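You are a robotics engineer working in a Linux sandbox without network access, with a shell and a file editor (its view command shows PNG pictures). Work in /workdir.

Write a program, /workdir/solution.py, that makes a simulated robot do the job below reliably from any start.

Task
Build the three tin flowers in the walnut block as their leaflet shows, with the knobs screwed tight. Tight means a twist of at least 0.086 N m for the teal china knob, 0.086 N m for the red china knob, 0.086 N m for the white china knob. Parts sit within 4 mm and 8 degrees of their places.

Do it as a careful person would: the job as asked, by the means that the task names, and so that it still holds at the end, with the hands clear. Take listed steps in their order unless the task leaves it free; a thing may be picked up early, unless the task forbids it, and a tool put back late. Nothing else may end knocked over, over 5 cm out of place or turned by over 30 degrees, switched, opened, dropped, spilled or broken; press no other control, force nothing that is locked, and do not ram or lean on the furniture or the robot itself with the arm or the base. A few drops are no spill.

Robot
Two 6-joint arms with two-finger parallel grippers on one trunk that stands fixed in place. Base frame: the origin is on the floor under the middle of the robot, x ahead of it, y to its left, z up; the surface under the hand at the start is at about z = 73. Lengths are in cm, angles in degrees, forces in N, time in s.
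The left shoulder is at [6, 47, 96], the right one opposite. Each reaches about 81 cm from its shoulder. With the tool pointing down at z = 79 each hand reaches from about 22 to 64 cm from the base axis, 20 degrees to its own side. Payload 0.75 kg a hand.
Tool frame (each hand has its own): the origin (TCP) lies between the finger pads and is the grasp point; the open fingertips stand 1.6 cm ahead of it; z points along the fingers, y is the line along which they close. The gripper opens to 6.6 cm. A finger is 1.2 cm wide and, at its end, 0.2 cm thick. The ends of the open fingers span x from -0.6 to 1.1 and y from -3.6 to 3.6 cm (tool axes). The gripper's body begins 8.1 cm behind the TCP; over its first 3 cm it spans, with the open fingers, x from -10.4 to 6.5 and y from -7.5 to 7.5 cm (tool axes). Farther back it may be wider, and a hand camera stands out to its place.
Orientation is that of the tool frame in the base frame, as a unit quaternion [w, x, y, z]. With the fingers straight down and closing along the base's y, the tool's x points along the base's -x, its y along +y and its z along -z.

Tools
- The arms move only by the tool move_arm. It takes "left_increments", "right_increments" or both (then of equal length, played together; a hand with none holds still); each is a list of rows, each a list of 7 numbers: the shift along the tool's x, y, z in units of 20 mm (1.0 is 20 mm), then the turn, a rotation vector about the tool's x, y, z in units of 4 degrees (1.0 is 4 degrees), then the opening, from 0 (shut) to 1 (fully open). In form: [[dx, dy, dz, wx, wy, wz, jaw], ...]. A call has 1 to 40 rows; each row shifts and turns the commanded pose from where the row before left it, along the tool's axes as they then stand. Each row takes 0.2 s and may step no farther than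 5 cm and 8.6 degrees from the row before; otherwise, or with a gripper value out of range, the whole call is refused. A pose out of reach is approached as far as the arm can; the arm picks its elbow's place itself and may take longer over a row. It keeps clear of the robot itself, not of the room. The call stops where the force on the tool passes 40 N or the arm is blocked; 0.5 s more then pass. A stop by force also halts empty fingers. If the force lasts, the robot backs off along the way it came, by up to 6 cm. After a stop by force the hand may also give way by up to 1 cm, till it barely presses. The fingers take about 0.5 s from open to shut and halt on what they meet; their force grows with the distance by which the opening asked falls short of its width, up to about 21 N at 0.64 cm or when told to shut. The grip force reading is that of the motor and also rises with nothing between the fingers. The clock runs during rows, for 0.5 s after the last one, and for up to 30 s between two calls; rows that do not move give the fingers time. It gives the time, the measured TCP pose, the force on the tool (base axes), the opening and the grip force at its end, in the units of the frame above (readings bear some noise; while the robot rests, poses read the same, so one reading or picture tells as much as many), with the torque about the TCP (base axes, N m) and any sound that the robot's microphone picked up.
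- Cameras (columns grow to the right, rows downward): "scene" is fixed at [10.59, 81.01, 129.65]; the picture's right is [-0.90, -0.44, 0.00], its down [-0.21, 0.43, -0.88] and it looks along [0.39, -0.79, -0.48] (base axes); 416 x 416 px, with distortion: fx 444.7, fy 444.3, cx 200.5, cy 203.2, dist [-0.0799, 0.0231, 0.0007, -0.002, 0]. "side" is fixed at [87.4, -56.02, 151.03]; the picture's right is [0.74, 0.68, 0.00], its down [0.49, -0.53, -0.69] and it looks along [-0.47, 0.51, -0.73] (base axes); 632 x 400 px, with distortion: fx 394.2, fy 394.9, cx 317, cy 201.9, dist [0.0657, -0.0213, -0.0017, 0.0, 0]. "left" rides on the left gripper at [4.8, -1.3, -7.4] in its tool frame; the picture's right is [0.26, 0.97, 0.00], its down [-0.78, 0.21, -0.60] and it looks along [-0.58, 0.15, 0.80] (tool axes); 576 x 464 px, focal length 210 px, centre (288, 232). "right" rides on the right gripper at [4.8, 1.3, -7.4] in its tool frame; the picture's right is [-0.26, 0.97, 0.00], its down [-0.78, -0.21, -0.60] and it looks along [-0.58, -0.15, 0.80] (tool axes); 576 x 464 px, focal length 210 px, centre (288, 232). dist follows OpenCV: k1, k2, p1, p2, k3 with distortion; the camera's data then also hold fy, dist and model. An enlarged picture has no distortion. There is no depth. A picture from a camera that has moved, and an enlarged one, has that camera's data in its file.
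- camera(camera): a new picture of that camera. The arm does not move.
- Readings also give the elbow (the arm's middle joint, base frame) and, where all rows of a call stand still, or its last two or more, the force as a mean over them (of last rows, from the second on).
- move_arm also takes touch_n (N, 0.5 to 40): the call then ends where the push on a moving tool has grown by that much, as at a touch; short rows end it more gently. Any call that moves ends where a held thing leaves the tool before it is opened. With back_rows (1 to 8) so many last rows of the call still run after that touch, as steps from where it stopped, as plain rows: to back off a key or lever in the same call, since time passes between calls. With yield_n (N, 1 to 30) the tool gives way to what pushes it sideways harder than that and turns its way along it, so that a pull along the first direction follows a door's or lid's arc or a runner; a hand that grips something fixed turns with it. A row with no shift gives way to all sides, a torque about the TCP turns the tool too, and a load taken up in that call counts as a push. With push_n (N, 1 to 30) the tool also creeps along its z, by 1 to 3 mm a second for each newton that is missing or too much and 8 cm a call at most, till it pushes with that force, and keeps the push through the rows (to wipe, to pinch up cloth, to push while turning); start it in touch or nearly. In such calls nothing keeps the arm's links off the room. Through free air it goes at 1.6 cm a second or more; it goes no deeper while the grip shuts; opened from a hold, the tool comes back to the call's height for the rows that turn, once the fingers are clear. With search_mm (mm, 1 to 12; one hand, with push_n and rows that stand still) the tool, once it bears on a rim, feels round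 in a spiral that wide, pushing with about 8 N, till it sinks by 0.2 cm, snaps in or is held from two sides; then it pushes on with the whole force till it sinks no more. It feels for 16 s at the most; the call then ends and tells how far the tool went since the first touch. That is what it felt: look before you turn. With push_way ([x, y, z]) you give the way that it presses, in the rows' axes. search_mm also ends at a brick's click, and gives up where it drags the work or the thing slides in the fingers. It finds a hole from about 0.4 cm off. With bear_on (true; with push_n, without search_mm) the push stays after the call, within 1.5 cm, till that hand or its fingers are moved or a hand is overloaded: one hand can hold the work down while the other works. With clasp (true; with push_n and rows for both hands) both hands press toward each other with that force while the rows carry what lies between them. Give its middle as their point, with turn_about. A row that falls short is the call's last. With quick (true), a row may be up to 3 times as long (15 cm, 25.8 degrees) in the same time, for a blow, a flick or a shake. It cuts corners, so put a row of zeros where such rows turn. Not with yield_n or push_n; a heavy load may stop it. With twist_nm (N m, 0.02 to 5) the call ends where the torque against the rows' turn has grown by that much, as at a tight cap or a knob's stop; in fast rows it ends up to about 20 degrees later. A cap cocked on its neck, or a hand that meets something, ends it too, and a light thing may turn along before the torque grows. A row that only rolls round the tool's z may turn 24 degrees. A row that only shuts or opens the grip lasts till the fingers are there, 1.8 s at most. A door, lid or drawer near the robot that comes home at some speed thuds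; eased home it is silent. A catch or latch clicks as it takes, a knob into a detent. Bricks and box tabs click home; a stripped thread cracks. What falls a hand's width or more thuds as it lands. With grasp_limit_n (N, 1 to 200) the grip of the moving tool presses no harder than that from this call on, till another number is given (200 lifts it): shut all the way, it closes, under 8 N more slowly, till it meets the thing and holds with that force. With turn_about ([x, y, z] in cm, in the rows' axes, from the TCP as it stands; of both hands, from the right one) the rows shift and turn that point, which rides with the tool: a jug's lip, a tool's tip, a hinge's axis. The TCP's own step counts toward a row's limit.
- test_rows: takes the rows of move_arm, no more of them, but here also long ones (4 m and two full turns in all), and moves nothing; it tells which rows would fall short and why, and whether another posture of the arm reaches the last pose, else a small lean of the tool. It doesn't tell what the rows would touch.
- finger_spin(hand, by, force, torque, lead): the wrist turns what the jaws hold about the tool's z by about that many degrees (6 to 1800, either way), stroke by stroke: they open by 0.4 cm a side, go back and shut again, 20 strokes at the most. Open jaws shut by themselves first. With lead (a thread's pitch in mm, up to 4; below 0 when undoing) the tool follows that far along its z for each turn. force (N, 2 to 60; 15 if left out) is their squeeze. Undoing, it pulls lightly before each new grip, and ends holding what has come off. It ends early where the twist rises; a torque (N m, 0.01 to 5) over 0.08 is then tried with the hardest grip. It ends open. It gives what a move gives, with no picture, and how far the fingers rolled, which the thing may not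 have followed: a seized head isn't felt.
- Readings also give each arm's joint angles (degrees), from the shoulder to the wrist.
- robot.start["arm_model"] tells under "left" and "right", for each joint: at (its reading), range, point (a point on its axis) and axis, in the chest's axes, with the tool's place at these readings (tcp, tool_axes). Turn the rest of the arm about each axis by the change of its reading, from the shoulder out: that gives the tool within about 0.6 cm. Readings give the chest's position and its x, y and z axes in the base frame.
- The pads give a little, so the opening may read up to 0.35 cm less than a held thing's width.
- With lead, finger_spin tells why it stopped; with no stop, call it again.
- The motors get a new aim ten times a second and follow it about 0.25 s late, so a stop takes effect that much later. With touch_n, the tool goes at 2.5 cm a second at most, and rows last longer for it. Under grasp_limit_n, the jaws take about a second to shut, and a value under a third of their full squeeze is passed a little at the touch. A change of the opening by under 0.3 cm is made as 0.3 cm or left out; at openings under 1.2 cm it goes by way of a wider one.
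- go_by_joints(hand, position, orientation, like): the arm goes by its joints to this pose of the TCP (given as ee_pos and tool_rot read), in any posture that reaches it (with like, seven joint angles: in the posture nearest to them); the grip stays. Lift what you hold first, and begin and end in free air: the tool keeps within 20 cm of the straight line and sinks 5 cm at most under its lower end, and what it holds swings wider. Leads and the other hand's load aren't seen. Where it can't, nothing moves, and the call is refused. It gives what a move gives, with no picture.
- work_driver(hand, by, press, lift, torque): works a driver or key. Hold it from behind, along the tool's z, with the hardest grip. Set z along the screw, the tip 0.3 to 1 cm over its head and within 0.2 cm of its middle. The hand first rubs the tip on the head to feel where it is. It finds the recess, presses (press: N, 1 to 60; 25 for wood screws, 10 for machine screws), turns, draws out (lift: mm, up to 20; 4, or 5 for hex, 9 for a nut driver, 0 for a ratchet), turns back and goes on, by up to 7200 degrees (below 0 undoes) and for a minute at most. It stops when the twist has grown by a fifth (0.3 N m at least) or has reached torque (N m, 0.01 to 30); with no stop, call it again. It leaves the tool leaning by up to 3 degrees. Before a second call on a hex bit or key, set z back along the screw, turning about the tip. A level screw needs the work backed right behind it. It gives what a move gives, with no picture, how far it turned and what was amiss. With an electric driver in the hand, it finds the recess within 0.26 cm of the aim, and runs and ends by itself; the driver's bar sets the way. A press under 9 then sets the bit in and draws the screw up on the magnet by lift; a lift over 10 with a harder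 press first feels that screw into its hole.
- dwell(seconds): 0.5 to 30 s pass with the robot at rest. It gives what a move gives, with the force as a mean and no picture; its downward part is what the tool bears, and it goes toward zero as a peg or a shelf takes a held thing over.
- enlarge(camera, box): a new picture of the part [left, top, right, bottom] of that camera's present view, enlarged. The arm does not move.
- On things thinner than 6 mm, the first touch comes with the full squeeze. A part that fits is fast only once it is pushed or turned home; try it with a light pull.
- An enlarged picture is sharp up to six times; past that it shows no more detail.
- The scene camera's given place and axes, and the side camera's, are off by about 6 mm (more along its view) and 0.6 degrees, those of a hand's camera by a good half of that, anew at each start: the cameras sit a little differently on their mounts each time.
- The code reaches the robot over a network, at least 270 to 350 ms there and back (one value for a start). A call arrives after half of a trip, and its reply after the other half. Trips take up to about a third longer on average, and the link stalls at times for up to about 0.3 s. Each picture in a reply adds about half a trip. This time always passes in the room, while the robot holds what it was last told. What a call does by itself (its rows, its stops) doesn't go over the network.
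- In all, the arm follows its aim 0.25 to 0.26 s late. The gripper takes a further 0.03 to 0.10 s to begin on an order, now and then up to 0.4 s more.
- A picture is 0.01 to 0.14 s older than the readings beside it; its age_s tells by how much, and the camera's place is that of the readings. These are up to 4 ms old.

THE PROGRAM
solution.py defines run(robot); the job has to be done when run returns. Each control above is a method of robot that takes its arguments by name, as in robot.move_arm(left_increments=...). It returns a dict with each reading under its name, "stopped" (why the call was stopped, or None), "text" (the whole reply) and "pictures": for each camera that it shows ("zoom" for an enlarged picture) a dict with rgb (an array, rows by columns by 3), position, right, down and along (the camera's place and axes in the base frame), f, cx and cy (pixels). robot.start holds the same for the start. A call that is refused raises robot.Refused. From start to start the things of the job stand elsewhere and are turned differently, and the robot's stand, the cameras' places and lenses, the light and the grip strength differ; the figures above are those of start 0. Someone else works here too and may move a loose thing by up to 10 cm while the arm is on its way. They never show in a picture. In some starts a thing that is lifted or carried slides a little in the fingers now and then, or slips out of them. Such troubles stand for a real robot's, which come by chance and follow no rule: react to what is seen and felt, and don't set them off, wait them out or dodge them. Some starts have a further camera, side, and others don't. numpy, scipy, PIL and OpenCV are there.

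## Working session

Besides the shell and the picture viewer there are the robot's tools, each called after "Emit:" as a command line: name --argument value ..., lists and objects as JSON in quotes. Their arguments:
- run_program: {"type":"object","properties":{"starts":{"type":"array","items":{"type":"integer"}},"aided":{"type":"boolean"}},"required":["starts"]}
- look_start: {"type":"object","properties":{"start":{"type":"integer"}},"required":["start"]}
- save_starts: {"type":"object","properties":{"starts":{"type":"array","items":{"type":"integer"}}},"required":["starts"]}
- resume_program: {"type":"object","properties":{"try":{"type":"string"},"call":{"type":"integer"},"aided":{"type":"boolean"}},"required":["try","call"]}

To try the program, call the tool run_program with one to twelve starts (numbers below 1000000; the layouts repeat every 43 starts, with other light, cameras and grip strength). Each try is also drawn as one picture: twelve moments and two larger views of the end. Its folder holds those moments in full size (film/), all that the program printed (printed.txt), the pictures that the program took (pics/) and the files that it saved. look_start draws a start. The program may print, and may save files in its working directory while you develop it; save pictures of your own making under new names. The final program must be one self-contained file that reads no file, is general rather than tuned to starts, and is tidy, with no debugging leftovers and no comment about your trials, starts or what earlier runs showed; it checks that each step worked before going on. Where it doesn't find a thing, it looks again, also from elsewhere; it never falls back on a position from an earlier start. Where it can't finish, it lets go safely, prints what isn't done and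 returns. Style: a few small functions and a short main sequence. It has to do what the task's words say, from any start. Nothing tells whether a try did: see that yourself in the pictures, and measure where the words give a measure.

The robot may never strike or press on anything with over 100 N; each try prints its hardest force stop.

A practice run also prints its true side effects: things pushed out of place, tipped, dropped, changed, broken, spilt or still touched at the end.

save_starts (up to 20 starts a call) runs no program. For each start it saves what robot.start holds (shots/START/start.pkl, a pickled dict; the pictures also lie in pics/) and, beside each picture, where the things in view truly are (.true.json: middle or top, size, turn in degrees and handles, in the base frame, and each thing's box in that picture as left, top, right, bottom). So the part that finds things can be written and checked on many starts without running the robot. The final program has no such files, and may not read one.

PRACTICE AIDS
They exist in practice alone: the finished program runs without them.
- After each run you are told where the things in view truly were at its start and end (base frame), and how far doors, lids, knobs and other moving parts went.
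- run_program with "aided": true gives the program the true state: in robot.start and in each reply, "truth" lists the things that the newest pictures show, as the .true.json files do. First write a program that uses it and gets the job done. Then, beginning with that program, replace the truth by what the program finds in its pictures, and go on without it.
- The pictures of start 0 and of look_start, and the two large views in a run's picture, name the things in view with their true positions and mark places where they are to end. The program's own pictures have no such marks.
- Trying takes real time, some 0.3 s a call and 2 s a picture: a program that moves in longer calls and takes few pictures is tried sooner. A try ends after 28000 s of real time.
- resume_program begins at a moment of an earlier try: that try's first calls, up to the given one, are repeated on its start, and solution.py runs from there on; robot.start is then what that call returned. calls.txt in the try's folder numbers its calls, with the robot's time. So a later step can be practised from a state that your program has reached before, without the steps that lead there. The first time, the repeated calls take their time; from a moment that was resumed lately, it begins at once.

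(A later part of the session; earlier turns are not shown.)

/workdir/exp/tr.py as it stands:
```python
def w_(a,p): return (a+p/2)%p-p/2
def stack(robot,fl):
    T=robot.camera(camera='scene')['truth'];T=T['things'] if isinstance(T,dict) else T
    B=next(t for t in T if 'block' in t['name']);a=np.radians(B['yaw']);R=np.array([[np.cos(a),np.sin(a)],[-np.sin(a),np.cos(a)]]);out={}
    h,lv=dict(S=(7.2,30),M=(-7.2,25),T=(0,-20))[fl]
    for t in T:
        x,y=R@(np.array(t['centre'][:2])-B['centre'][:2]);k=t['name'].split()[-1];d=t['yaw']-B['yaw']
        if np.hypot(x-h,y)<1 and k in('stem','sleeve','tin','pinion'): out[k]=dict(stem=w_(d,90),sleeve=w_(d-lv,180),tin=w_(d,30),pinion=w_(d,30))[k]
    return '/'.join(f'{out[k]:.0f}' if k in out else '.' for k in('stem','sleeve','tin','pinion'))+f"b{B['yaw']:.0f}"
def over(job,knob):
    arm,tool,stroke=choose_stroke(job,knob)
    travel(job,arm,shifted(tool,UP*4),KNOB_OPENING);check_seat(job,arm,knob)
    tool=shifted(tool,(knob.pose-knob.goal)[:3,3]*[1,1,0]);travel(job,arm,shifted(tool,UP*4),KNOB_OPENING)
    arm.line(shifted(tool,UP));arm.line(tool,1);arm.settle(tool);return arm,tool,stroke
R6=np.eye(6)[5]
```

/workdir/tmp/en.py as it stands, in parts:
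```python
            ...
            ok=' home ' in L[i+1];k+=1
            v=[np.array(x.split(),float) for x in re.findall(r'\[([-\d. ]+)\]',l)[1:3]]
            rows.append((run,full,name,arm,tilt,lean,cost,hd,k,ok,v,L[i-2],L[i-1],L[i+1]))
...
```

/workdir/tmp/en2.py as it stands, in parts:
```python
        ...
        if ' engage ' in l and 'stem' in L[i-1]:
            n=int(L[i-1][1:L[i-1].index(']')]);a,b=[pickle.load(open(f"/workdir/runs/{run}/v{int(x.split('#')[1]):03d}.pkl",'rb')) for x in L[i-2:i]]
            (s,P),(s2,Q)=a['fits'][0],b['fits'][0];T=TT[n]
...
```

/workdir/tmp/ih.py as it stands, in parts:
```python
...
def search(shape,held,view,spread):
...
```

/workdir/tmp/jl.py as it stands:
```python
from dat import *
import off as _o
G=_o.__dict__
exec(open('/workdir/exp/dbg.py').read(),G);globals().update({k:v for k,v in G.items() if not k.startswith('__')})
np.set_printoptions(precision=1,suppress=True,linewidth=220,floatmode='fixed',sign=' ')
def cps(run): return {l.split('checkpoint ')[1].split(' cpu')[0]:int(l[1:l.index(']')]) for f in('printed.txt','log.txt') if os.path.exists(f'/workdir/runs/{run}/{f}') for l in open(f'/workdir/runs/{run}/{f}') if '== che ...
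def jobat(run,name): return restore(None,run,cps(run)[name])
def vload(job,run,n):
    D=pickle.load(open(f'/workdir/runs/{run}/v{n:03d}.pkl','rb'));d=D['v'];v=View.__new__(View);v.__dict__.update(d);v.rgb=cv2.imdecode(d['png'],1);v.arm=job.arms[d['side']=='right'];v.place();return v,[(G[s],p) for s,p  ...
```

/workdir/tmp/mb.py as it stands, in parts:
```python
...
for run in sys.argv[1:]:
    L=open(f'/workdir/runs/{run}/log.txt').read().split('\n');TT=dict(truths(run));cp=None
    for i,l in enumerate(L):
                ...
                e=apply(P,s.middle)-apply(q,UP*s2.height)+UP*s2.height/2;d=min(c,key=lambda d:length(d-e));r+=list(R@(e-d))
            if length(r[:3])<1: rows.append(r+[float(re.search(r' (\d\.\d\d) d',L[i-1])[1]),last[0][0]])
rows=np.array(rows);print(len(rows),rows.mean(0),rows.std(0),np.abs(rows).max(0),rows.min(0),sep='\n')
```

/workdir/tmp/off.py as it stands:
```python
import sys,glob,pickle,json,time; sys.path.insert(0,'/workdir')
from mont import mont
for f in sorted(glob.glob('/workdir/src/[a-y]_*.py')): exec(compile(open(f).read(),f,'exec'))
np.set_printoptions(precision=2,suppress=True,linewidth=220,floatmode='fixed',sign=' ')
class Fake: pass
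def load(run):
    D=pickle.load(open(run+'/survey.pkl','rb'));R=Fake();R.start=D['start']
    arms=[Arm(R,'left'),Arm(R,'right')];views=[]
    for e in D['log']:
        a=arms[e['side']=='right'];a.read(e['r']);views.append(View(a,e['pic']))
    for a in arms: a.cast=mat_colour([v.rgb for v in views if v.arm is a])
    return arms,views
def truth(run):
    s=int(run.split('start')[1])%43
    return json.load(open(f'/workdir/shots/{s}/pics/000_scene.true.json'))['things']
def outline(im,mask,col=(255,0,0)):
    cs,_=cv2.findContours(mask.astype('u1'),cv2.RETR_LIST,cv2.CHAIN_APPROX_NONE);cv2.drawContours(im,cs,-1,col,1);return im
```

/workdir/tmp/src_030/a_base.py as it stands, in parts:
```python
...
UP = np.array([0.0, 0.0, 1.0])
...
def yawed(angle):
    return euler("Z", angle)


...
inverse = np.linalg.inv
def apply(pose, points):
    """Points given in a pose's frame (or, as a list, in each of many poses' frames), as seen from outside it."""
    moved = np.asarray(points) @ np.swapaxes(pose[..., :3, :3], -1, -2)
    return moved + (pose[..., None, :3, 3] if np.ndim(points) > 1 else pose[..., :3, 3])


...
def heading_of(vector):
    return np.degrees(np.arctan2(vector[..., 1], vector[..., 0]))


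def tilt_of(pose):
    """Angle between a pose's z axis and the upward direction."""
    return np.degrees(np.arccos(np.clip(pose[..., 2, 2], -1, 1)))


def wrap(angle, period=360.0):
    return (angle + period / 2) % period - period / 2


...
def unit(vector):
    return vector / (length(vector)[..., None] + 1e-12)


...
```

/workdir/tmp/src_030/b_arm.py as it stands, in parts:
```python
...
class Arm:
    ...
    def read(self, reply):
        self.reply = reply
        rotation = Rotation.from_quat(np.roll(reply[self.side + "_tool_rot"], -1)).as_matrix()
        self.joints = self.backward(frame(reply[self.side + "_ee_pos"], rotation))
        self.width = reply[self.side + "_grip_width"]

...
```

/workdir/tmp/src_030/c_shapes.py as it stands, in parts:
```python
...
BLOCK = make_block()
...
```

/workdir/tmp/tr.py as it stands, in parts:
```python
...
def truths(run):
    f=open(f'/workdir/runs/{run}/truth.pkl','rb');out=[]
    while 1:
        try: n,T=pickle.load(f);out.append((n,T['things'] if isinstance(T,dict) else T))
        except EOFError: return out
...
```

View /workdir/tmp/m.png

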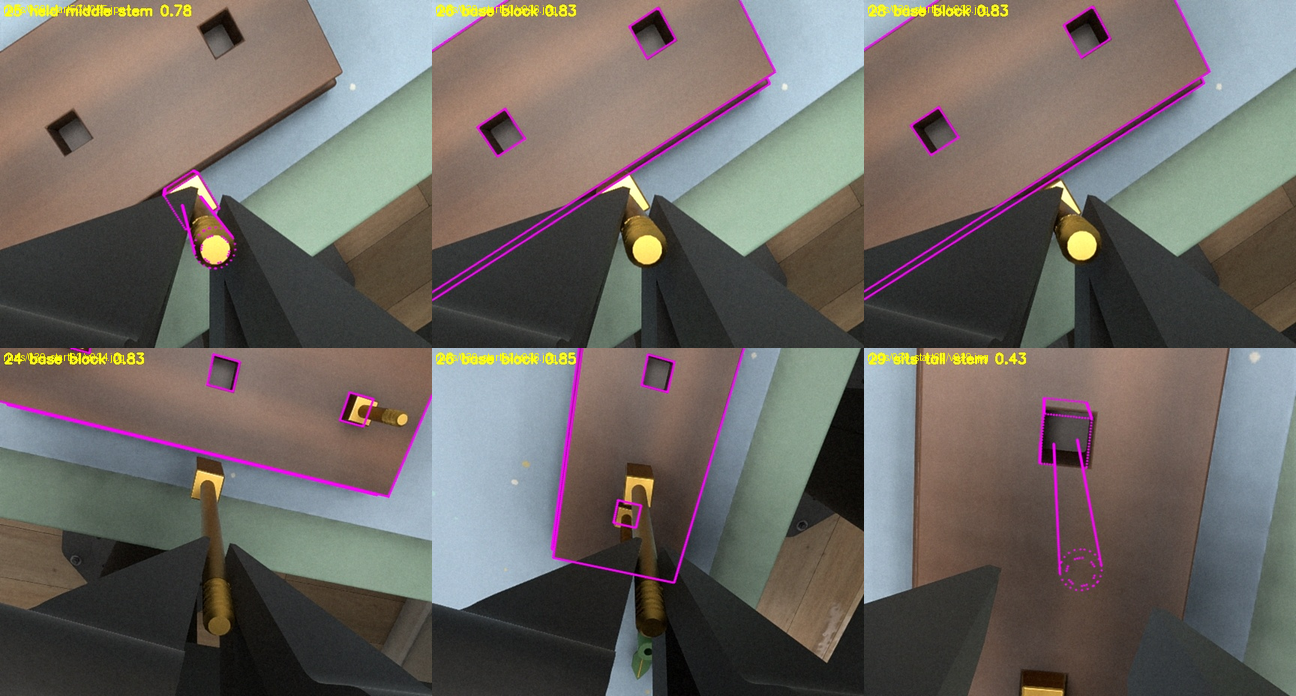

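```bash
cd /workdir/tmp; export OMP_NUM_THREADS=1; cat > st.py <<'EOF'
from jl import *
from tr import truths
import re
np.set_printoptions(precision=2,suppress=True,linewidth=220,floatmode='fixed',sign=' ')
for run in sys.argv[1:]:
    L=open(f'/workdir/runs/{run}/log.txt').read().split('\n');TT=dict(truths(run))
    for i,l in enumerate(L):
        if ' engage ' in l and 'block' in L[i-1]:
            n=int(L[i-1][1:L[i-1].index(']')]);a,b=[pickle.load(open(f"/workdir/runs/{run}/v{int(x.split('#')[1]):03d}.pkl",'rb')) for x in L[i-2:i]]
            (s,P),(s2,Q)=a['fits'][0],b['fits'][0];T=TT[n]
            st=[t for t in T if t['name']==s.lower().replace('_',' ')];B=[t for t in T if 'block' in t['name']]
            if not st or not B: continue
            st,B=st[0],B[0];e=apply(inverse(Q),apply(P,G[s].middle))-BLOCK.middle;d=yawed(-B['yaw'])@(np.array(st['centre'])-B['centre'])
            f=-unit(a['tool'][:3,0]*[1,1,0]);R=np.array([f,np.cross(UP,f),UP]);lean=np.degrees(np.arcsin(-a['tool'][2,0]))
            v=[np.array(x.split(),float) for x in re.findall(r'\[([-\d. ]+)\]',l)[1:3]]
            ok=any(' home ' in x for x in L[i+1:i+3])
            print(run[2:3],run[9:].ljust(2),s[:4],a['v']['side'][0],f"lean{lean:4.0f} hd{heading_of(f):5.0f} sh",re.search(r' (\d\.\d\d) d',L[i-2])[1],'err',R@Q[:3,:3]@(e-d),f"tilt {tilt_of(P):.1f}/{st['tilt']} yaw {wrap(heading_of(P[:3,0])-heading_of(Q[:3,0])-st['yaw']+B['yaw'],90):4.1f}",'ab',R@v[0],'end',R@v[1],'OK' if ok else '')
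EOF
python st.py $(cd ../runs; ls -d 027_* 030_*) | sort -k3,3 -k6,6 -s
```

```text
7 0  MIDD l lean   0 hd   16 sh 0.77 err [ 0.12 -0.03 -0.10] tilt 0.3/0 yaw  0.8 ab [ 0.02 -0.09  0.66] end [-0.08  0.09 -0.74] OK
7 2  MIDD l lean   0 hd  -30 sh 0.74 err [-0.02 -0.05  0.06] tilt 1.0/1 yaw -1.3 ab [ 0.05 -0.02  0.56] end [ 0.12 -0.01 -0.71] OK
7 4  MIDD l lean   0 hd  -74 sh 0.73 err [-0.06 -0.04 -0.02] tilt 0.4/0 yaw  1.2 ab [-0.02 -0.04  0.49] end [ 0.11  0.09 -0.60] OK
7 9  MIDD l lean   0 hd -165 sh 0.82 err [-0.00 -0.00 -0.05] tilt 0.3/0 yaw  0.4 ab [-0.04 -0.01  0.63] end [ 0.01  0.03 -0.93] OK
7 6  MIDD l lean  -0 hd   31 sh 0.79 err [-0.02  0.03 -0.04] tilt 0.2/0 yaw  2.4 ab [ 0.00 -0.01  0.64] end [-0.08 -0.01 -0.89] OK
7 8  MIDD l lean -13 hd -165 sh 0.76 err [ 0.08  0.02 -0.08] tilt 0.7/1 yaw -0.5 ab [-0.03  0.02  0.55] end [-0.04  0.16 -0.84] OK
7 0  SHOR l lean -14 hd  135 sh 0.74 err [ 0.07 -0.03  0.04] tilt 0.7/1 yaw -0.8 ab [-0.03 -0.04  0.51] end [ 0.06  0.01 -1.24] OK
7 4  SHOR l lean -14 hd  134 sh 0.74 err [ 0.08  0.01 -0.11] tilt 1.0/1 yaw -2.1 ab [-0.12  0.03  0.80] end [-0.22  0.03 -0.13] 
7 2  SHOR l lean -15 hd  136 sh 0.78 err [-0.02  0.07 -0.09] tilt 0.4/0 yaw -0.6 ab [-0.05  0.12  0.72] end [-0.01  0.00 -0.77] OK
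7 4  SHOR l lean -15 hd  135 sh 0.79 err [-0.03  0.13 -0.08] tilt 1.3/1 yaw -0.9 ab [ 0.00 -0.03  0.68] end [ 0.01  0.02 -0.90] OK
7 9  SHOR l lean -15 hd  137 sh 0.75 err [ 0.07 -0.03 -0.00] tilt 0.6/0 yaw -1.1 ab [-0.03  0.00  0.41] end [ 0.09  0.04 -0.84] OK
7 6  SHOR l lean -23 hd   76 sh 0.70 err [ 0.05 -0.06  0.25] tilt 0.1/0 yaw  1.7 ab [-0.01 -0.13  0.61] end [ 0.06  0.07 -1.00] OK
7 8  SHOR l lean -28 hd   90 sh 0.82 err [-0.05  0.03  0.00] tilt 0.7/0 yaw -1.4 ab [ 0.06 -0.03  0.35] end [-0.05  0.02 -0.64] OK
7 2  TALL l lean   1 hd  179 sh 0.74 err [ 0.05  0.10  0.01] tilt 0.9/1 yaw -2.3 ab [ 0.03 -0.12  0.54] end [-0.07  0.22 -0.10] 
7 2  TALL l lean  -0 hd  176 sh 0.77 err [ 0.04  0.05 -0.08] tilt 0.4/0 yaw -0.3 ab [ 0.01  0.00  0.65] end [-0.06  0.11 -0.74] OK
7 4  TALL l lean  -0 hd   90 sh 0.71 err [ 0.06  0.06 -0.05] tilt 0.2/0 yaw  0.0 ab [ 0.05 -0.01  0.68] end [-0.08  0.04 -0.88] OK
7 6  TALL l lean  -0 hd   90 sh 0.76 err [ 0.03 -0.08  0.06] tilt 0.3/0 yaw  0.2 ab [ 0.04 -0.02  0.38] end [ 0.25  0.12 -1.11] OK
7 0  TALL l lean  -7 hd -179 sh 0.70 err [ 0.06 -0.02  0.00] tilt 0.3/0 yaw -0.4 ab [-0.07 -0.12  0.51] end [-0.15  0.11 -0.19] 
7 0  TALL l lean  -7 hd -179 sh 0.70 err [ 0.03 -0.00 -0.15] tilt 0.5/1 yaw -0.9 ab [ 0.02 -0.01  0.45] end [ 0.07 -0.07 -1.20] OK
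7 9  TALL l lean  -7 hd   75 sh 0.72 err [ 0.10 -0.07 -0.07] tilt 0.4/0 yaw  0.6 ab [-0.11 -0.14  0.58] end [-0.46 -0.33 -0.06] 
7 9  TALL l lean  -7 hd   76 sh 0.73 err [ 0.12 -0.08 -0.13] tilt 1.0/1 yaw  0.7 ab [ 0.02  0.00  0.38] end [ 0.01 -0.05 -0.98] OK
7 8  TALL l lean  21 hd  -45 sh 0.82 err [ 0.00 -0.02 -0.03] tilt 0.3/0 yaw -1.9 ab [-0.08 -0.05  0.63] end [ 0.22 -0.04 -0.60] OK
7 12 MIDD l lean   0 hd   60 sh 0.75 err [-0.07  0.08 -0.06] tilt 0.4/0 yaw  0.6 ab [ 0.03  0.02  0.54] end [-0.02 -0.06 -0.69] OK
7 14 MIDD l lean   0 hd   32 sh 0.74 err [ 0.09 -0.03  0.13] tilt 0.5/0 yaw  0.4 ab [ 0.01  0.05  0.48] end [ 0.01 -0.08 -0.98] OK
0 43 MIDD l lean   0 hd   29 sh 0.74 err [ 0.04  0.01 -0.03] tilt 0.0/0 yaw -0.7 ab [ 0.03 -0.01  0.60] end [ 0.07 -0.05 -0.78] OK
0 47 MIDD l lean   0 hd  -74 sh 0.72 err [ 0.12 -0.01 -0.08] tilt 0.3/0 yaw  0.9 ab [ 0.04  0.03  0.55] end [-0.02  0.01 -0.85] OK
0 48 MIDD l lean   0 hd  -29 sh 0.75 err [ 0.02  0.03  0.01] tilt 0.3/0 yaw -0.9 ab [ 0.10 -0.02  0.59] end [ 0.11 -0.02 -0.61] OK
0 65 MIDD l lean   8 hd  -29 sh 0.82 err [ 0.02  0.05 -0.04] tilt 0.2/0 yaw  0.5 ab [-0.14  0.08  0.44] end [ 0.02 -0.05 -0.59] OK
7 19 MIDD l lean  -0 hd  -27 sh 0.75 err [ 0.05 -0.01 -0.06] tilt 0.2/0 yaw -1.9 ab [-0.04 -0.01  0.59] end [-0.13  0.01 -0.99] OK
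0 60 MIDD l lean  -0 hd -134 sh 0.72 err [ 0.02  0.02 -0.08] tilt 0.1/0 yaw -0.1 ab [-0.04  0.04  0.64] end [ 0.01  0.02 -0.85] OK
0 62 MIDD l lean  -0 hd   45 sh 0.75 err [ 0.03  0.01 -0.05] tilt 0.3/0 yaw -0.8 ab [ 0.03 -0.01  0.54] end [-0.03 -0.07 -0.73] OK
0 53 MIDD l lean  -7 hd -171 sh 0.71 err [ 0.02 -0.01 -0.00] tilt 0.4/0 yaw  0.1 ab [-0.01  0.02  0.51] end [ 0.08 -0.04 -0.72] OK
7 20 MIDD l lean -15 hd  136 sh 0.76 err [-0.04 -0.05 -0.08] tilt 0.4/0 yaw  0.7 ab [-0.01  0.05  0.48] end [-0.01 -0.02 -0.75] OK
0 50 MIDD l lean -22 hd  131 sh 0.78 err [-0.06  0.01  0.08] tilt 0.1/0 yaw -0.2 ab [ 0.08 -0.07  0.41] end [-0.42 -0.06  0.06] 
0 50 MIDD l lean -22 hd  132 sh 0.76 err [-0.17 -0.11  0.07] tilt 1.3/2 yaw -0.0 ab [-0.05 -0.02  0.45] end [-0.38  0.03 -0.02] 
0 63 MIDD l lean -22 hd  138 sh 0.72 err [-0.13 -0.09  0.03] tilt 0.7/2 yaw -0.8 ab [-0.16  0.09  0.58] end [-0.14 -0.13 -0.72] OK
0 44 MIDD l lean -23 hd  140 sh 0.69 err [ 0.10  0.12 -0.33] tilt 0.7/1 yaw -0.6 ab [-0.03 -0.01  0.40] end [ 0.05  0.05 -0.64] OK
0 50 MIDD l lean -23 hd  133 sh 0.70 err [-0.16 -0.16  0.05] tilt 0.8/3 yaw  2.6 ab [-0.01 -0.06  0.54] end [-0.43  0.06  0.00] 
0 50 MIDD l lean -24 hd  134 sh 0.68 err [-0.29 -0.28  0.07] tilt 1.9/4 yaw  4.1 ab [ 0.10  0.08  0.42] end [-0.30  0.07  0.05] 
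0 50 MIDD l lean -24 hd  135 sh 0.69 err [-0.39 -0.46  0.06] tilt 1.0/5 yaw  5.2 ab [ 0.05  0.01  0.39] end [-0.54  0.14  0.09] 
0 47 SHOR l lean  23 hd  -59 sh 0.70 err [ 0.15  0.03  0.03] tilt 0.8/1 yaw  2.0 ab [ 0.05 -0.02  0.61] end [ 0.15 -0.03 -0.68] OK
0 62 SHOR l lean  23 hd  -61 sh 0.72 err [ 0.05 -0.05  0.02] tilt 0.5/1 yaw  2.1 ab [-0.01 -0.02  0.43] end [ 0.02  0.02 -0.90] OK
7 14 SHOR l lean -14 hd  136 sh 0.81 err [-0.02 -0.04  0.03] tilt 0.5/1 yaw  0.2 ab [-0.10  0.15  0.80] end [ 0.09  0.03 -1.07] OK
7 19 SHOR l lean -14 hd  136 sh 0.81 err [ 0.04  0.03 -0.14] tilt 0.4/1 yaw -1.0 ab [-0.04 -0.01  0.57] end [-0.01  0.05 -0.83] OK
7 20 SHOR l lean -14 hd -150 sh 0.65 err [ 0.03  0.06 -0.21] tilt 0.2/1 yaw -0.6 ab [-0.08 -0.02  0.39] end [-0.00 -0.02 -0.61] OK
0 63 SHOR l lean -14 hd -150 sh 0.74 err [ 0.07 -0.01 -0.19] tilt 0.2/0 yaw -0.1 ab [-0.00 -0.04  0.60] end [ 0.07  0.02 -0.85] OK
7 12 SHOR l lean -15 hd  136 sh 0.73 err [ 0.02  0.01 -0.12] tilt 0.6/0 yaw -4.0 ab [ 0.01 -0.00  0.32] end [ 0.08 -0.00 -0.54] OK
0 44 SHOR l lean -15 hd -146 sh 0.74 err [-0.02  0.01 -0.00] tilt 0.0/0 yaw  0.5 ab [-0.04  0.04  0.56] end [-0.02  0.23 -0.11] 
0 44 SHOR l lean -15 hd   33 sh 0.69 err [ 0.13  0.08 -0.33] tilt 0.8/0 yaw  0.3 ab [ 0.03 -0.02  0.34] end [ 0.07 -0.02 -0.74] OK
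0 60 SHOR l lean -20 hd  105 sh 0.76 err [-0.04 -0.07 -0.07] tilt 0.5/1 yaw -0.2 ab [ 0.05 -0.03  0.53] end [-0.01 -0.05 -0.93] OK
0 43 SHOR l lean -22 hd  134 sh 0.74 err [ 0.06 -0.02 -0.14] tilt 0.3/0 yaw -0.8 ab [ 0.00 -0.06  0.34] end [ 0.09  0.01 -0.77] OK
0 48 SHOR l lean -22 hd  137 sh 0.74 err [ 0.07  0.10 -0.07] tilt 0.5/1 yaw -0.6 ab [ 0.04 -0.04  0.21] end [-0.14  0.05 -0.11] 
0 48 SHOR l lean -22 hd   91 sh 0.69 err [ 0.04  0.00  0.04] tilt 0.0/0 yaw -1.0 ab [-0.02 -0.05  0.55] end [ 0.00  0.07 -0.93] OK
0 48 SHOR l lean -23 hd  136 sh 0.74 err [-0.03 -0.20  0.25] tilt 2.1/1 yaw -2.2 ab [-0.05 -0.01  0.48] end [-0.42 -0.04  0.26] 
0 50 SHOR l lean -28 hd  177 sh 0.80 err [ 0.04  0.05  0.04] tilt 0.6/1 yaw  0.7 ab [ 0.02  0.00  0.55] end [-0.23  0.14 -0.11] 
0 50 SHOR l lean -28 hd   86 sh 0.80 err [ 0.05  0.04 -0.01] tilt 2.0/2 yaw  0.1 ab [ 0.00  0.00  0.55] end [-0.32 -0.08 -0.11] 
0 65 SHOR l lean -28 hd  105 sh 0.71 err [ 0.01 -0.05 -0.09] tilt 0.3/0 yaw  0.4 ab [-0.04 -0.02  0.65] end [-0.04  0.00 -0.76] OK
0 53 SHOR l lean -29 hd  100 sh 0.79 err [ 0.06 -0.08 -0.02] tilt 0.4/0 yaw -1.5 ab [ 0.07 -0.08  0.35] end [ 0.01 -0.00 -0.60] OK
0 69 SHOR l lean -29 hd   95 sh 0.81 err [-0.05  0.06  0.05] tilt 0.6/0 yaw  0.9 ab [ 0.02  0.05  0.64] end [-0.16  0.00 -0.65] OK
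0 50 SHOR l lean -30 hd   86 sh 0.74 err [-0.12  0.09 -0.02] tilt 0.9/3 yaw  0.3 ab [-0.01 -0.04  0.47] end [-0.40 -0.23  0.04] 
0 48 SHOR l lean -31 hd  138 sh 0.70 err [ 0.11 -0.27  0.26] tilt 1.8/3 yaw -7.2 ab [ 0.08 -0.15  0.51] end [-0.41  0.17  0.33] 
0 50 SHOR l lean -31 hd   86 sh 0.72 err [-0.08  0.09 -0.02] tilt 0.2/2 yaw  0.3 ab [-0.02 -0.03  0.57] end [-0.18  0.02 -0.73] OK
0 48 SHOR l lean -32 hd  139 sh 0.74 err [ 0.30 -0.23  0.32] tilt 0.8/5 yaw -1.6 ab [-0.05  0.02  0.59] end [-0.58  0.05  0.32] 
7 12 TALL l lean   0 hd  180 sh 0.73 err [ 0.02  0.05  0.03] tilt 0.2/0 yaw  1.4 ab [-0.06  0.01  0.37] end [ 0.03 -0.01 -0.78] OK
7 20 TALL l lean   1 hd  179 sh 0.76 err [ 0.04 -0.00 -0.04] tilt 0.2/0 yaw  0.9 ab [ 0.16 -0.11  0.22] end [-0.02  0.11 -0.75] OK
7 14 TALL l lean  -0 hd -178 sh 0.78 err [-0.08 -0.02  0.01] tilt 0.1/0 yaw  0.3 ab [ 0.08  0.20  1.07] end [-0.32  0.10 -0.03] 
7 14 TALL l lean  -1 hd -179 sh 0.78 err [-0.04 -0.01 -0.03] tilt 0.2/0 yaw  0.7 ab [-0.05  0.01  0.66] end [ 0.06 -0.11 -1.42] OK
0 44 TALL l lean  -6 hd   93 sh 0.69 err [ 0.18 -0.01 -0.30] tilt 0.5/0 yaw -0.1 ab [ 0.09  0.02  0.54] end [ 0.09  0.02 -0.59] OK
0 47 TALL l lean  -6 hd  180 sh 0.72 err [ 0.03  0.04  0.02] tilt 0.2/0 yaw  0.4 ab [-0.04 -0.07  0.38] end [-0.13  0.31 -0.02] 
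0 47 TALL l lean  -6 hd   90 sh 0.70 err [-0.00 -0.01  0.02] tilt 0.6/0 yaw  2.7 ab [-0.13 -0.03  0.48] end [ 0.02  0.06 -0.72] OK
7 19 TALL l lean  -7 hd   61 sh 0.71 err [-0.06 -0.01  0.02] tilt 0.2/0 yaw -0.0 ab [ 0.04 -0.03  0.59] end [-0.12 -0.22  0.09] 
0 43 TALL l lean  -7 hd   89 sh 0.68 err [-0.01 -0.00  0.01] tilt 0.5/0 yaw  0.2 ab [ 0.03  0.00  0.33] end [-0.03  0.02 -0.73] OK
0 48 TALL l lean  -7 hd   91 sh 0.68 err [ 0.06  0.02  0.01] tilt 1.8/2 yaw -0.0 ab [-0.02 -0.01  0.38] end [ 0.30  0.13 -1.08] OK
0 60 TALL l lean  -7 hd   91 sh 0.70 err [ 0.02 -0.04 -0.09] tilt 0.6/1 yaw -0.6 ab [-0.13 -0.02  0.55] end [-0.04 -0.03 -0.88] OK
0 62 TALL l lean  -7 hd  178 sh 0.72 err [ 0.08  0.07  0.08] tilt 0.5/0 yaw -0.1 ab [ 0.10 -0.23 -0.03] end [-0.15  0.10 -0.14] 
0 62 TALL l lean  -7 hd   88 sh 0.70 err [ 0.14 -0.00 -0.70] tilt 0.7/1 yaw -0.3 ab [ 0.00 -0.04  0.48] end [-0.10 -0.09 -0.40] 
0 63 TALL l lean  -7 hd   91 sh 0.68 err [ 0.10  0.07 -0.08] tilt 0.5/1 yaw -0.3 ab [-0.10 -0.16  0.81] end [-0.00 -0.04 -0.97] OK
7 19 TALL l lean  -8 hd   61 sh 0.73 err [-0.03 -0.00 -0.03] tilt 0.9/1 yaw -0.7 ab [ 0.01  0.06  0.54] end [ 0.06  0.11 -0.90] OK
0 48 TALL l lean  -8 hd -180 sh 0.73 err [ 0.06 -0.03  0.04] tilt 0.8/0 yaw -0.5 ab [-0.05 -0.04  0.41] end [-0.28  0.20  0.02] 
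0 62 TALL l lean  -8 hd   81 sh 0.72 err [ 0.11  0.06 -0.75] tilt 0.2/0 yaw  1.2 ab [-0.00  0.01  0.33] end [-0.14 -0.13 -0.60] OK
0 63 TALL l lean  -8 hd -180 sh 0.75 err [ 0.06 -0.03 -0.05] tilt 0.3/0 yaw  0.5 ab [ 0.03  0.03  0.62] end [-0.22  0.36 -0.01] 
0 65 TALL l lean -14 hd  105 sh 0.69 err [ 0.06 -0.00  0.12] tilt 1.6/2 yaw  0.2 ab [-0.01  0.02  0.61] end [ 0.08  0.10 -1.23] OK
0 53 TALL l lean -15 hd  100 sh 0.69 err [-0.01 -0.09  0.09] tilt 0.3/0 yaw -0.7 ab [ 0.11  0.07  0.24] end [-0.04 -0.06 -0.43] OK
```

```bash
cd /workdir/tmp; cat > hm.py <<'EOF'
import re,sys,numpy as np,collections
np.set_printoptions(precision=2,suppress=True,linewidth=220,floatmode='fixed',sign=' ')
D=collections.defaultdict(list);E=collections.defaultdict(list)
for run in sys.argv[1:]:
    L=open(f'/workdir/runs/{run}/log.txt').read().split('\n')
    for i,l in enumerate(L):
        m=re.search(r'sits (.*?) (\d\.\d\d) (False|\((\S+) (\S+)\))',l)
        if m and ' home ' in L[i-1]:
            v=np.array(re.findall(r'\[([-\d. ]+)\]',L[i-1])[1].split(),float);k=m[1].split()[-1];D[k].append([np.hypot(*v[:2]),v[2],float(m[2]),float(m[4] or 9)])
            if m[3]=='False' or np.hypot(*v[:2])>.45 or v[2]>.8: print(run,m[1],v,m[2],m[3])
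        m=re.search(r'held (.*?) (\d\.\d\d) d\[(.*?)\] r\[(.*?)\]',l)
        if m:
            d,r=(np.array(x.split(),float) for x in(m[3],m[4]));E[m[1].split()[-1]].append(float(m[2]))
            if np.abs(d).max()>.3 or np.abs(r).max()>8: print('     ',run,l[:120])
for k,v in D.items(): print(k,len(v),*np.percentile(v,[0,50,90,100],axis=0).T)
for k,v in E.items(): print(k,len(v),np.percentile(v,[0,5,25,50,90]))
EOF
python hm.py $(cd ../runs; ls -d 027_* 030_*)
```

```text
027_start0 middle flower's spindle [ 0.41 -0.77  2.48] 0.41 False
027_start19 teal knob [ 0.03 -0.01  0.06] 0.49 False
027_start20 short flower's pinion [ 0.19  0.19  0.88] 0.85 (0.11 -0.78)
      030_start44 [205]    held middle stem 0.69 d[-0.06 -0.09 -0.41] r[ 0.1 -0.3 -0.2]  #17
      030_start44 [229]    held tall stem 0.69 d[ 0.08  0.07 -0.34] r[ 0.5  0.4 -0. ]  #22
      030_start44 [435]    held short flower's pinion 0.77 d[ 0.01 -0.07 -0.02] r[-3.3 12.7  0.4]  #69
      030_start44 [498]    held white knob 0.85 d[-0.04  0.06 -0.08] r[  0.4   0.6 -13.7]  #85
      030_start44 [500]    held white knob 0.81 d[-0.19  0.18 -0.17] r[ 9.8 -5.8  1.6]  #86
030_start47 copper tin [ 0.09  0.18  0.83] 0.89 (0.06 0.34)
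      030_start48 [362]    held short stem 0.74 d[0.28 0.21 0.34] r[-1.6  1.1 -0. ]  #20
      030_start48 [370]    held short stem 0.72 d[-0.64  0.85  0.14] r[-7.2 -5.8 -1.5]  #22
      030_start48 [587]    held tall stem 0.68 d[ 0.04  0.37 -0.01] r[-0.  -1.7  0.1]  #45
      030_start60 [771]    held teal knob 0.81 d[-0.31 -0.07 -0.02] r[ 0.6  1.  36.2]  #99
      030_start62 [268]    held tall stem 0.70 d[-0.07  0.24 -0.61] r[-0.5 -0.   6.9]  #25
030_start62 tall stem [ 0.28 -0.65  0.90] 0.43 False
      030_start63 [229]    held middle stem 0.70 d[ 0.39  0.01 -0.  ] r[ 2.1 -0.3 -1.5]  #19
      030_start65 [268]    held tall stem 0.69 d[ 0.13 -0.33 -0.  ] r[1.5 0.6 0.1]  #26
      030_start69 [599]    held middle stem 0.77 d[-0.08 -0.17 -3.06] r[-0.9 -0.5 -1.1]  #70
stem 59 [ 0.00  0.09  0.17  0.71] [-0.07  0.12  0.27  0.90] [ 0.43  0.80  0.85  0.88] [-0.10  0.01  0.08  9.00]
sleeve 58 [ 0.02  0.10  0.17  0.44] [-0.32  0.14  0.31  0.63] [ 0.75  0.80  0.83  0.85] [-0.10  0.02  0.11  0.15]
spindle 37 [ 0.03  0.11  0.24  0.87] [ 0.07  0.22  0.36  2.48] [ 0.41  0.79  0.82  0.86] [ 0.08  0.19  0.26  9.00]
tin 51 [ 0.01  0.10  0.15  0.28] [ 0.05  0.16  0.30  0.83] [ 0.79  0.84  0.88  0.89] [-0.07  0.06  0.11  0.18]
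pinion 54 [ 0.01  0.08  0.20  0.27] [ 0.00  0.17  0.36  0.88] [ 0.77  0.84  0.87  0.93] [-0.02  0.08  0.16  0.21]
knob 50 [ 0.01  0.06  0.14  0.26] [-0.48  0.10  0.19  0.30] [ 0.49  0.90  0.93  0.95] [-0.12  0.03  0.09  9.00]
knob 67 [ 0.73  0.76  0.80  0.81  0.86]
stem 80 [ 0.68  0.69  0.71  0.74  0.81]
sleeve 62 [ 0.73  0.74  0.78  0.80  0.82]
spindle 40 [ 0.72  0.76  0.84  0.85  0.88]
tin 52 [ 0.77  0.79  0.82  0.84  0.86]
pinion 52 [ 0.70  0.73  0.80  0.82  0.86]
```

```bash
cd /workdir/runs; for s in 43 44 50 53 62 63 66 69 47 48 60 65; do echo "== $s"; sed -n '1,/checkpoint block/p' 030_start$s/log.txt | grep -E "drag|pinch|base block|TROUBLE|width [0-9.]+ \[" | cut -c1-150 | head -42; done
```

```text
== 43
[186] drag left 7 8 (0 1 1) 
[189]    base block 0.77 d[ 0.02  0.02 -0.01] r[-0.  -0.  -0.2]  #14
[194]    pinch [ 0.06  0.02 -0.31] (-9.50 12.50 4.80) 
[195]    width 5.91 [ 0.07 -0.01 -0.3 ] 
[196]    dragged d[ 1.09  0.3  -0.3 ] r[ 1.1 -0.2  0.2] 5.91 (6.80 -4.10 3.90) 
[199]    base block 0.77 d[-0.08  0.03 -0.01] r[-0.  -0.  -0.2]  #15
== 44
[154] drag right 6 7 (1 0 1) 
[156]    base block 0.76 d[ 0.13  0.04 -0.01] r[ 0.   0.  -0.1]  #6
[158]    pinch [ 0.21  0.25 -0.15] (-5.10 -5.80 7.30) 
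[159]    width 5.89 [ 0.23  0.26 -0.15] 
[160]    dragged d[ 1.16  0.33 -0.13] r[-1.3  0.1  1.8] 5.91 (4.80 3.30 5.80) 
[163]    base block 0.73 d[-0.09 -0.12 -0.01] r[ 0.  -0.   2.3]  #7
== 50
[184] drag right 13 14 (0 0 1) 
[186]    base block 0.71 d[ 0.05 -0.05 -0.01] r[ 0.  -0.   0.2]  #10
[189]    pinch [-0.02  0.05 -0.18] (-9.20 -8.90 8.00) 
[190]    width 5.90 [-0.04  0.09 -0.2 ] 
[192]    dragged d[0.89 0.02 0.03] r[-0.7 -1.5 -1.8] 5.90 (0.30 -7.80 5.20) 
[195]    base block 0.74 d[ 0.26 -0.1  -0.  ] r[ 0.  -0.  -1.3]  #11
== 53
[166] drag right 14 15 (1 0 0) 
[168]    base block 0.80 d[-0.03  0.07 -0.01] r[0.  0.  0.1]  #5
[173]    pinch [ 0.17  0.03 -0.1 ] (-6.00 -6.80 5.90) 
[174]    width 5.87 [ 0.16  0.07 -0.09] 
[175]    dragged d[11.71 -2.82  0.4 ] r[ -0.    1.1 -65.8] 0.00 (-12.80 -9.40 0.60) 
[178]    base block 0.23 d[ 0.26 -0.18 -0.  ] r[-0.  -0.  -0.7]  #6
[178] TROUBLE the block is not where it should be ((right [ 38.08  44.21  61.82  20.2   68.41 -84.22] 6.57)) 
[315] drag right 13 14 (1 0 0) 
[317]    base block 0.82 d[-0.08  0.03 -0.  ] r[0.  0.  0.2]  #7
[321]    pinch [ 0.    0.01 -0.1 ] (-11.50 -11.00 7.10) 
[321]    width 6.60 [ 0.    0.01 -0.1 ] 
[324]    base block 0.76 d[ 0.04  0.03 -0.  ] r[ 0.  -0.  -0.1]  #8
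[324] drag right 13 14 (1 0 1) 
[326]    base block 0.82 d[-0.04  0.03  0.  ] r[0.  0.  0.1]  #9
[329]    pinch [ 0.07  0.05 -0.21] (-11.70 -9.30 5.90) 
[330]    width 5.87 [ 0.09  0.07 -0.21] 
[331]    dragged d[10.37 -2.31  0.4 ] r[  0.4   1.7 -55.6] 0.00 (10.10 9.00 1.70) 
[334]    base block 0.21 d[ 1.31  0.01 -0.  ] r[-0.  -0.  -2.1]  #10
[334] TROUBLE the block is not where it should be ((right [  33.51   44.78   63.31   30.87   70.75 -101.98] 6.60)) 
[473] drag left 11 12 (1 1 2) 
[475]    base block 0.71 d[-0.05 -0.02 -0.01] r[-0.   0.  -0.1]  #11
[481]    pinch [ 0.24 -0.3  -0.39] (12.40 -14.20 2.00) 
[482]    width 5.87 [ 0.17 -0.35 -0.37] 
[483]    dragged d[ 0.75 -0.19 -0.13] r[ 0.7  0.  -0.9] 5.91 (-3.00 17.40 4.40) 
[486]    base block 0.72 d[-0.13  0.07 -0.01] r[-0.  -0.  -3.9]  #12
== 62
[194] drag right 10 11 (1 1 1) 
[196]    base block 0.85 d[ 0.04 -0.03 -0.  ] r[-0.   0.  -0.1]  #9
[199]    pinch [ 0.05  0.2  -0.33] (3.10 5.90 5.30) 
[200]    width 5.90 [ 0.1   0.12 -0.33] 
[201]    dragged d[ 1.08  0.09 -0.2 ] r[ 1.   0.9 -0.4] 5.90 (5.60 0.10 7.70) 
[204]    base block 0.77 d[-0.05 -0.14  0.  ] r[-0.   0.  -0.3]  #10
== 63
[183] drag right 11 12 (0 0 0) 
[186]    base block 0.82 d[0.04 0.04 0.  ] r[-0.  0.  0.]  #11
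[192]    pinch [ 0.23  0.03 -0.14] (-5.30 -6.10 8.30) 
[193]    width 5.89 [ 0.15  0.21 -0.14] 
[194]    dragged d[ 1.11 -0.02 -0.18] r[-1.1 -0.3  0.6] 5.89 (6.60 2.70 4.60) 
[197]    base block 0.81 d[ 0.15 -0.1  -0.  ] r[ 0.  -0.   0.2]  #12
== 66
[171] TROUBLE the silver tin is not where it was ((right [ 48.32  36.43  86.59   4.47  58.61 110.83] 6.59)) 
[328] drag right 14 15 (1 0 1) 
[330]    base block 0.77 d[ 0.07  0.08 -0.01] r[0.  0.  0.1]  #14
[333]    pinch [ 0.15  0.1  -0.25] (-5.40 -7.10 6.10) 
[334]    width 5.88 [ 0.08  0.15 -0.23] 
[335]    dragged d[7.3  2.3  0.29] r[ -0.6   1.2 -64.3] 0.00 (1.50 1.30 0.90) 
[338]    base block 0.15 d[-0.09  0.25  0.  ] r[-0.  -0.  -1.8]  #15
[338] TROUBLE the block is not where it should be ((right [ 42.32  37.37  77.58  38.83  60.18 -89.1 ] 6.59)) 
[485] drag right 13 14 (1 0 1) 
[487]    base block 0.77 d[ 0.05  0.1  -0.01] r[ 0.  0. -0.]  #19
[493]    pinch [ 0.2   0.05 -0.24] (0.80 -3.30 5.90) 
[494]    width 5.88 [ 0.13  0.12 -0.25] 
[495]    dragged d[7.36 1.86 0.31] r[ -0.4   1.4 -56.1] 0.00 (3.60 3.90 2.80) 
[498]    base block 0.17 d[ 1.18  0.62 -0.  ] r[-0.  -0.  -0.4]  #20
[498] TROUBLE the block is not where it should be ((right [ 40.6   39.04  73.98  37.97  65.89 -96.61] 6.59)) 
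[644] drag right 11 12 (1 0 1) 
[646]    base block 0.77 d[ 0.03  0.06 -0.01] r[0.  0.  0.5]  #24
[651]    pinch [ 0.14  0.1  -0.21] (-12.30 -13.10 4.80) 
[652]    width 5.88 [ 0.13  0.2  -0.19] 
[653]    dragged d[7.02 1.43 0.31] r[ -0.2   1.5 -49.7] 0.00 (5.80 5.40 1.80) 
[656]    base block 0.15 d[-0.69 -0.2   0.  ] r[-0.   0.  -0.2]  #25
[656] TROUBLE the block is not where it should be ((right [  40.22   40.34   71.81   37.59   70.74 -101.88] 6.59)) 
[799] drag right 10 11 (1 0 1) 
[801]    base block 0.78 d[ 0.06  0.1  -0.01] r[0.  0.  0.3]  #29
[806]    pinch [ 0.26  0.03 -0.29] (-11.10 -10.80 5.40) 
[807]    width 5.88 [ 0.19  0.05 -0.29] 
[808]    dragged d[7.17 1.72 0.31] r[ -0.    1.4 -44.5] 0.00 (5.30 4.70 0.70) 
[811]    base block 0.17 d[ 1.06  0.94 -0.  ] r[-0. -0. -1.]  #30
[811] TROUBLE the block is not where it should be ((right [  40.07   42.4    67.31   36.24   74.64 -104.67] 6.59)) 
== 69
[150] drag right 10 11 (0 1 0) 
[153]    base block 0.77 d[ 0.1 -0.  -0. ] r[-0. -0.  0.]  #3
[155]    pinch [ 0.22  0.33 -0.04] (-1.10 -1.90 8.90) 
[155]    width 6.59 [ 0.22  0.33 -0.04] 
[158]    base block 0.68 d[ 0.07  0.19 -0.  ] r[-0.   0.  -0.5]  #4
[158] drag right 10 11 (0 1 0) 
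[160]    base block 0.75 d[ 0.02 -0.06 -0.  ] r[-0.   0.  -0.3]  #5
[166]    pinch [ 0.17  0.23 -0.07] (-1.80 -3.20 9.00) 
[166]    width 6.59 [ 0.17  0.23 -0.07] 
[169]    base block 0.72 d[ 0.08  0.18 -0.  ] r[-0.   0.  -0.4]  #6
[169] drag right 10 11 (0 1 0) 
[171]    base block 0.78 d[-0.03  0.   -0.  ] r[-0.   0.  -0.2]  #7
[173]    pinch [ 0.28  0.31 -0.04] (-2.20 -1.50 8.10) 
[173]    width 6.59 [ 0.28  0.31 -0.04] 
[176]    base block 0.68 d[ 0.11  0.18 -0.  ] r[-0.   0.  -0.7]  #8
[176] drag right 10 11 (0 1 0) 
[178]    base block 0.79 d[ 0.03  0.03 -0.  ] r[-0.   0.  -0.1]  #9
[184]    pinch [ 0.2   0.29 -0.04] (-10.70 -11.60 7.90) 
[184]    width 6.59 [ 0.2   0.29 -0.04] 
[187]    base block 0.68 d[ 0.03  0.12 -0.  ] r[-0.   0.  -0.4]  #10
[187] drag right 10 11 (0 1 0) 
[189]    base block 0.76 d[-0.02 -0.03 -0.01] r[-0.   0.  -0.3]  #11
[195]    pinch [ 0.18  0.14 -0.03] (-6.20 -6.80 9.00) 
[195]    width 6.59 [ 0.18  0.14 -0.03] 
[198]    base block 0.70 d[ 0.07  0.1  -0.  ] r[-0.   0.  -0.1]  #12
[198] drag right 10 11 (0 1 0) 
[200]    base block 0.77 d[ 0.02 -0.02 -0.  ] r[-0.   0.  -0.2]  #13
[205]    pinch [ 0.19  0.26 -0.05] (-1.70 -3.30 8.20) 
[205]    width 6.59 [ 0.19  0.26 -0.05] 
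[208]    base block 0.74 d[ 0.05  0.18 -0.  ] r[-0.   0.  -0.6]  #14
[208] drag right 10 11 (0 1 0) 
[210]    base block 0.78 d[ 0.02  0.01 -0.  ] r[-0.   0.  -0.1]  #15
[216]    pinch [ 0.25  0.37 -0.03] (-1.90 -3.00 8.70) 
[216]    width 6.59 [ 0.25  0.37 -0.03] 
[219]    base block 0.72 d[ 0.14  0.22 -0.  ] r[-0.   0.  -0.9]  #16
[219] drag right 9 10 (0 1 0) 
[221]    base block 0.78 d[-0.02 -0.02 -0.  ] r[-0.   0.  -0.2]  #17
[224]    pinch [ 0.22  0.08 -0.01] (-7.20 -8.20 8.00) 
[224]    width 6.59 [ 0.22  0.08 -0.01] 
[227]    base block 0.72 d[ 0.06  0.1  -0.  ] r[-0.   0.  -0.1]  #18
[227] drag right 9 10 (0 1 0) 
[229]    base block 0.78 d[-0.02 -0.01 -0.  ] r[-0.   0.  -0.1]  #19
== 47
[196] drag left 5 6 (0 1 1) 
[199]    base block 0.76 d[ 0.    0.03 -0.01] r[-0.  -0.  -0.2]  #12
[204]    pinch [ 0.09  0.09 -0.36] (-2.50 -0.80 5.70) 
[205]    width 5.90 [ 0.08 -0.02 -0.36] 
[206]    dragged d[ 0.95  0.35 -0.34] r[ 0.6 -0.4  0.7] 5.90 (3.30 3.30 4.40) 
[209]    base block 0.76 d[-0.09 -0.02 -0.01] r[-0. -0.  0.]  #13
== 48
[140] TROUBLE the tall flower's pinion is not where it was ((right [  56.36   29.19  101.05    8.4    53.05 -105.89] 2.79)) 
[324] drag left 5 6 (0 1 1) 
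[327]    base block 0.82 d[ 0.07 -0.02 -0.01] r[-0.  -0.  -0.2]  #14
[332]    pinch [ 0.13 -0.26 -0.21] (-7.30 12.90 3.10) 
[333]    width 5.90 [ 0.14 -0.17 -0.22] 
[334]    dragged d[ 1.03  0.06 -0.3 ] r[ 1.  -0.3  0.2] 5.90 (1.90 5.60 1.60) 
[337]    base block 0.81 d[-0.15  0.06 -0.  ] r[-0.  -0.  -0.1]  #15
== 60
[170] drag left 7 8 (0 1 1) 
[173]    base block 0.84 d[ 0.01 -0.04 -0.01] r[-0.  -0.  -0.3]  #8
[175]    pinch [ 0.15 -0.31 -0.23] (6.30 -13.00 6.40) 
[176]    width 5.89 [ 0.27 -0.17 -0.25] 
[177]    dragged d[ 0.96  0.3  -0.27] r[ 0.6 -0.5  0.5] 5.89 (1.90 8.50 2.90) 
[180]    base block 0.74 d[-0.1  -0.03 -0.  ] r[-0.  -0.   0.5]  #9
== 65
[196] drag left 8 9 (0 1 1) 
[199]    base block 0.76 d[ 0.   -0.02 -0.01] r[-0.  -0.  -0.2]  #12
[205]    pinch [ 0.01 -0.07 -0.29] (-1.00 -1.40 7.20) 
[206]    width 5.89 [ 0.04 -0.07 -0.28] 
[207]    dragged d[ 1.21  0.38 -0.27] r[ 1.2 -0.2  0.6] 5.89 (7.00 -3.70 5.60) 
[210]    base block 0.75 d[-0.12  0.03 -0.  ] r[-0.  -0.  -0.2]  #13
```

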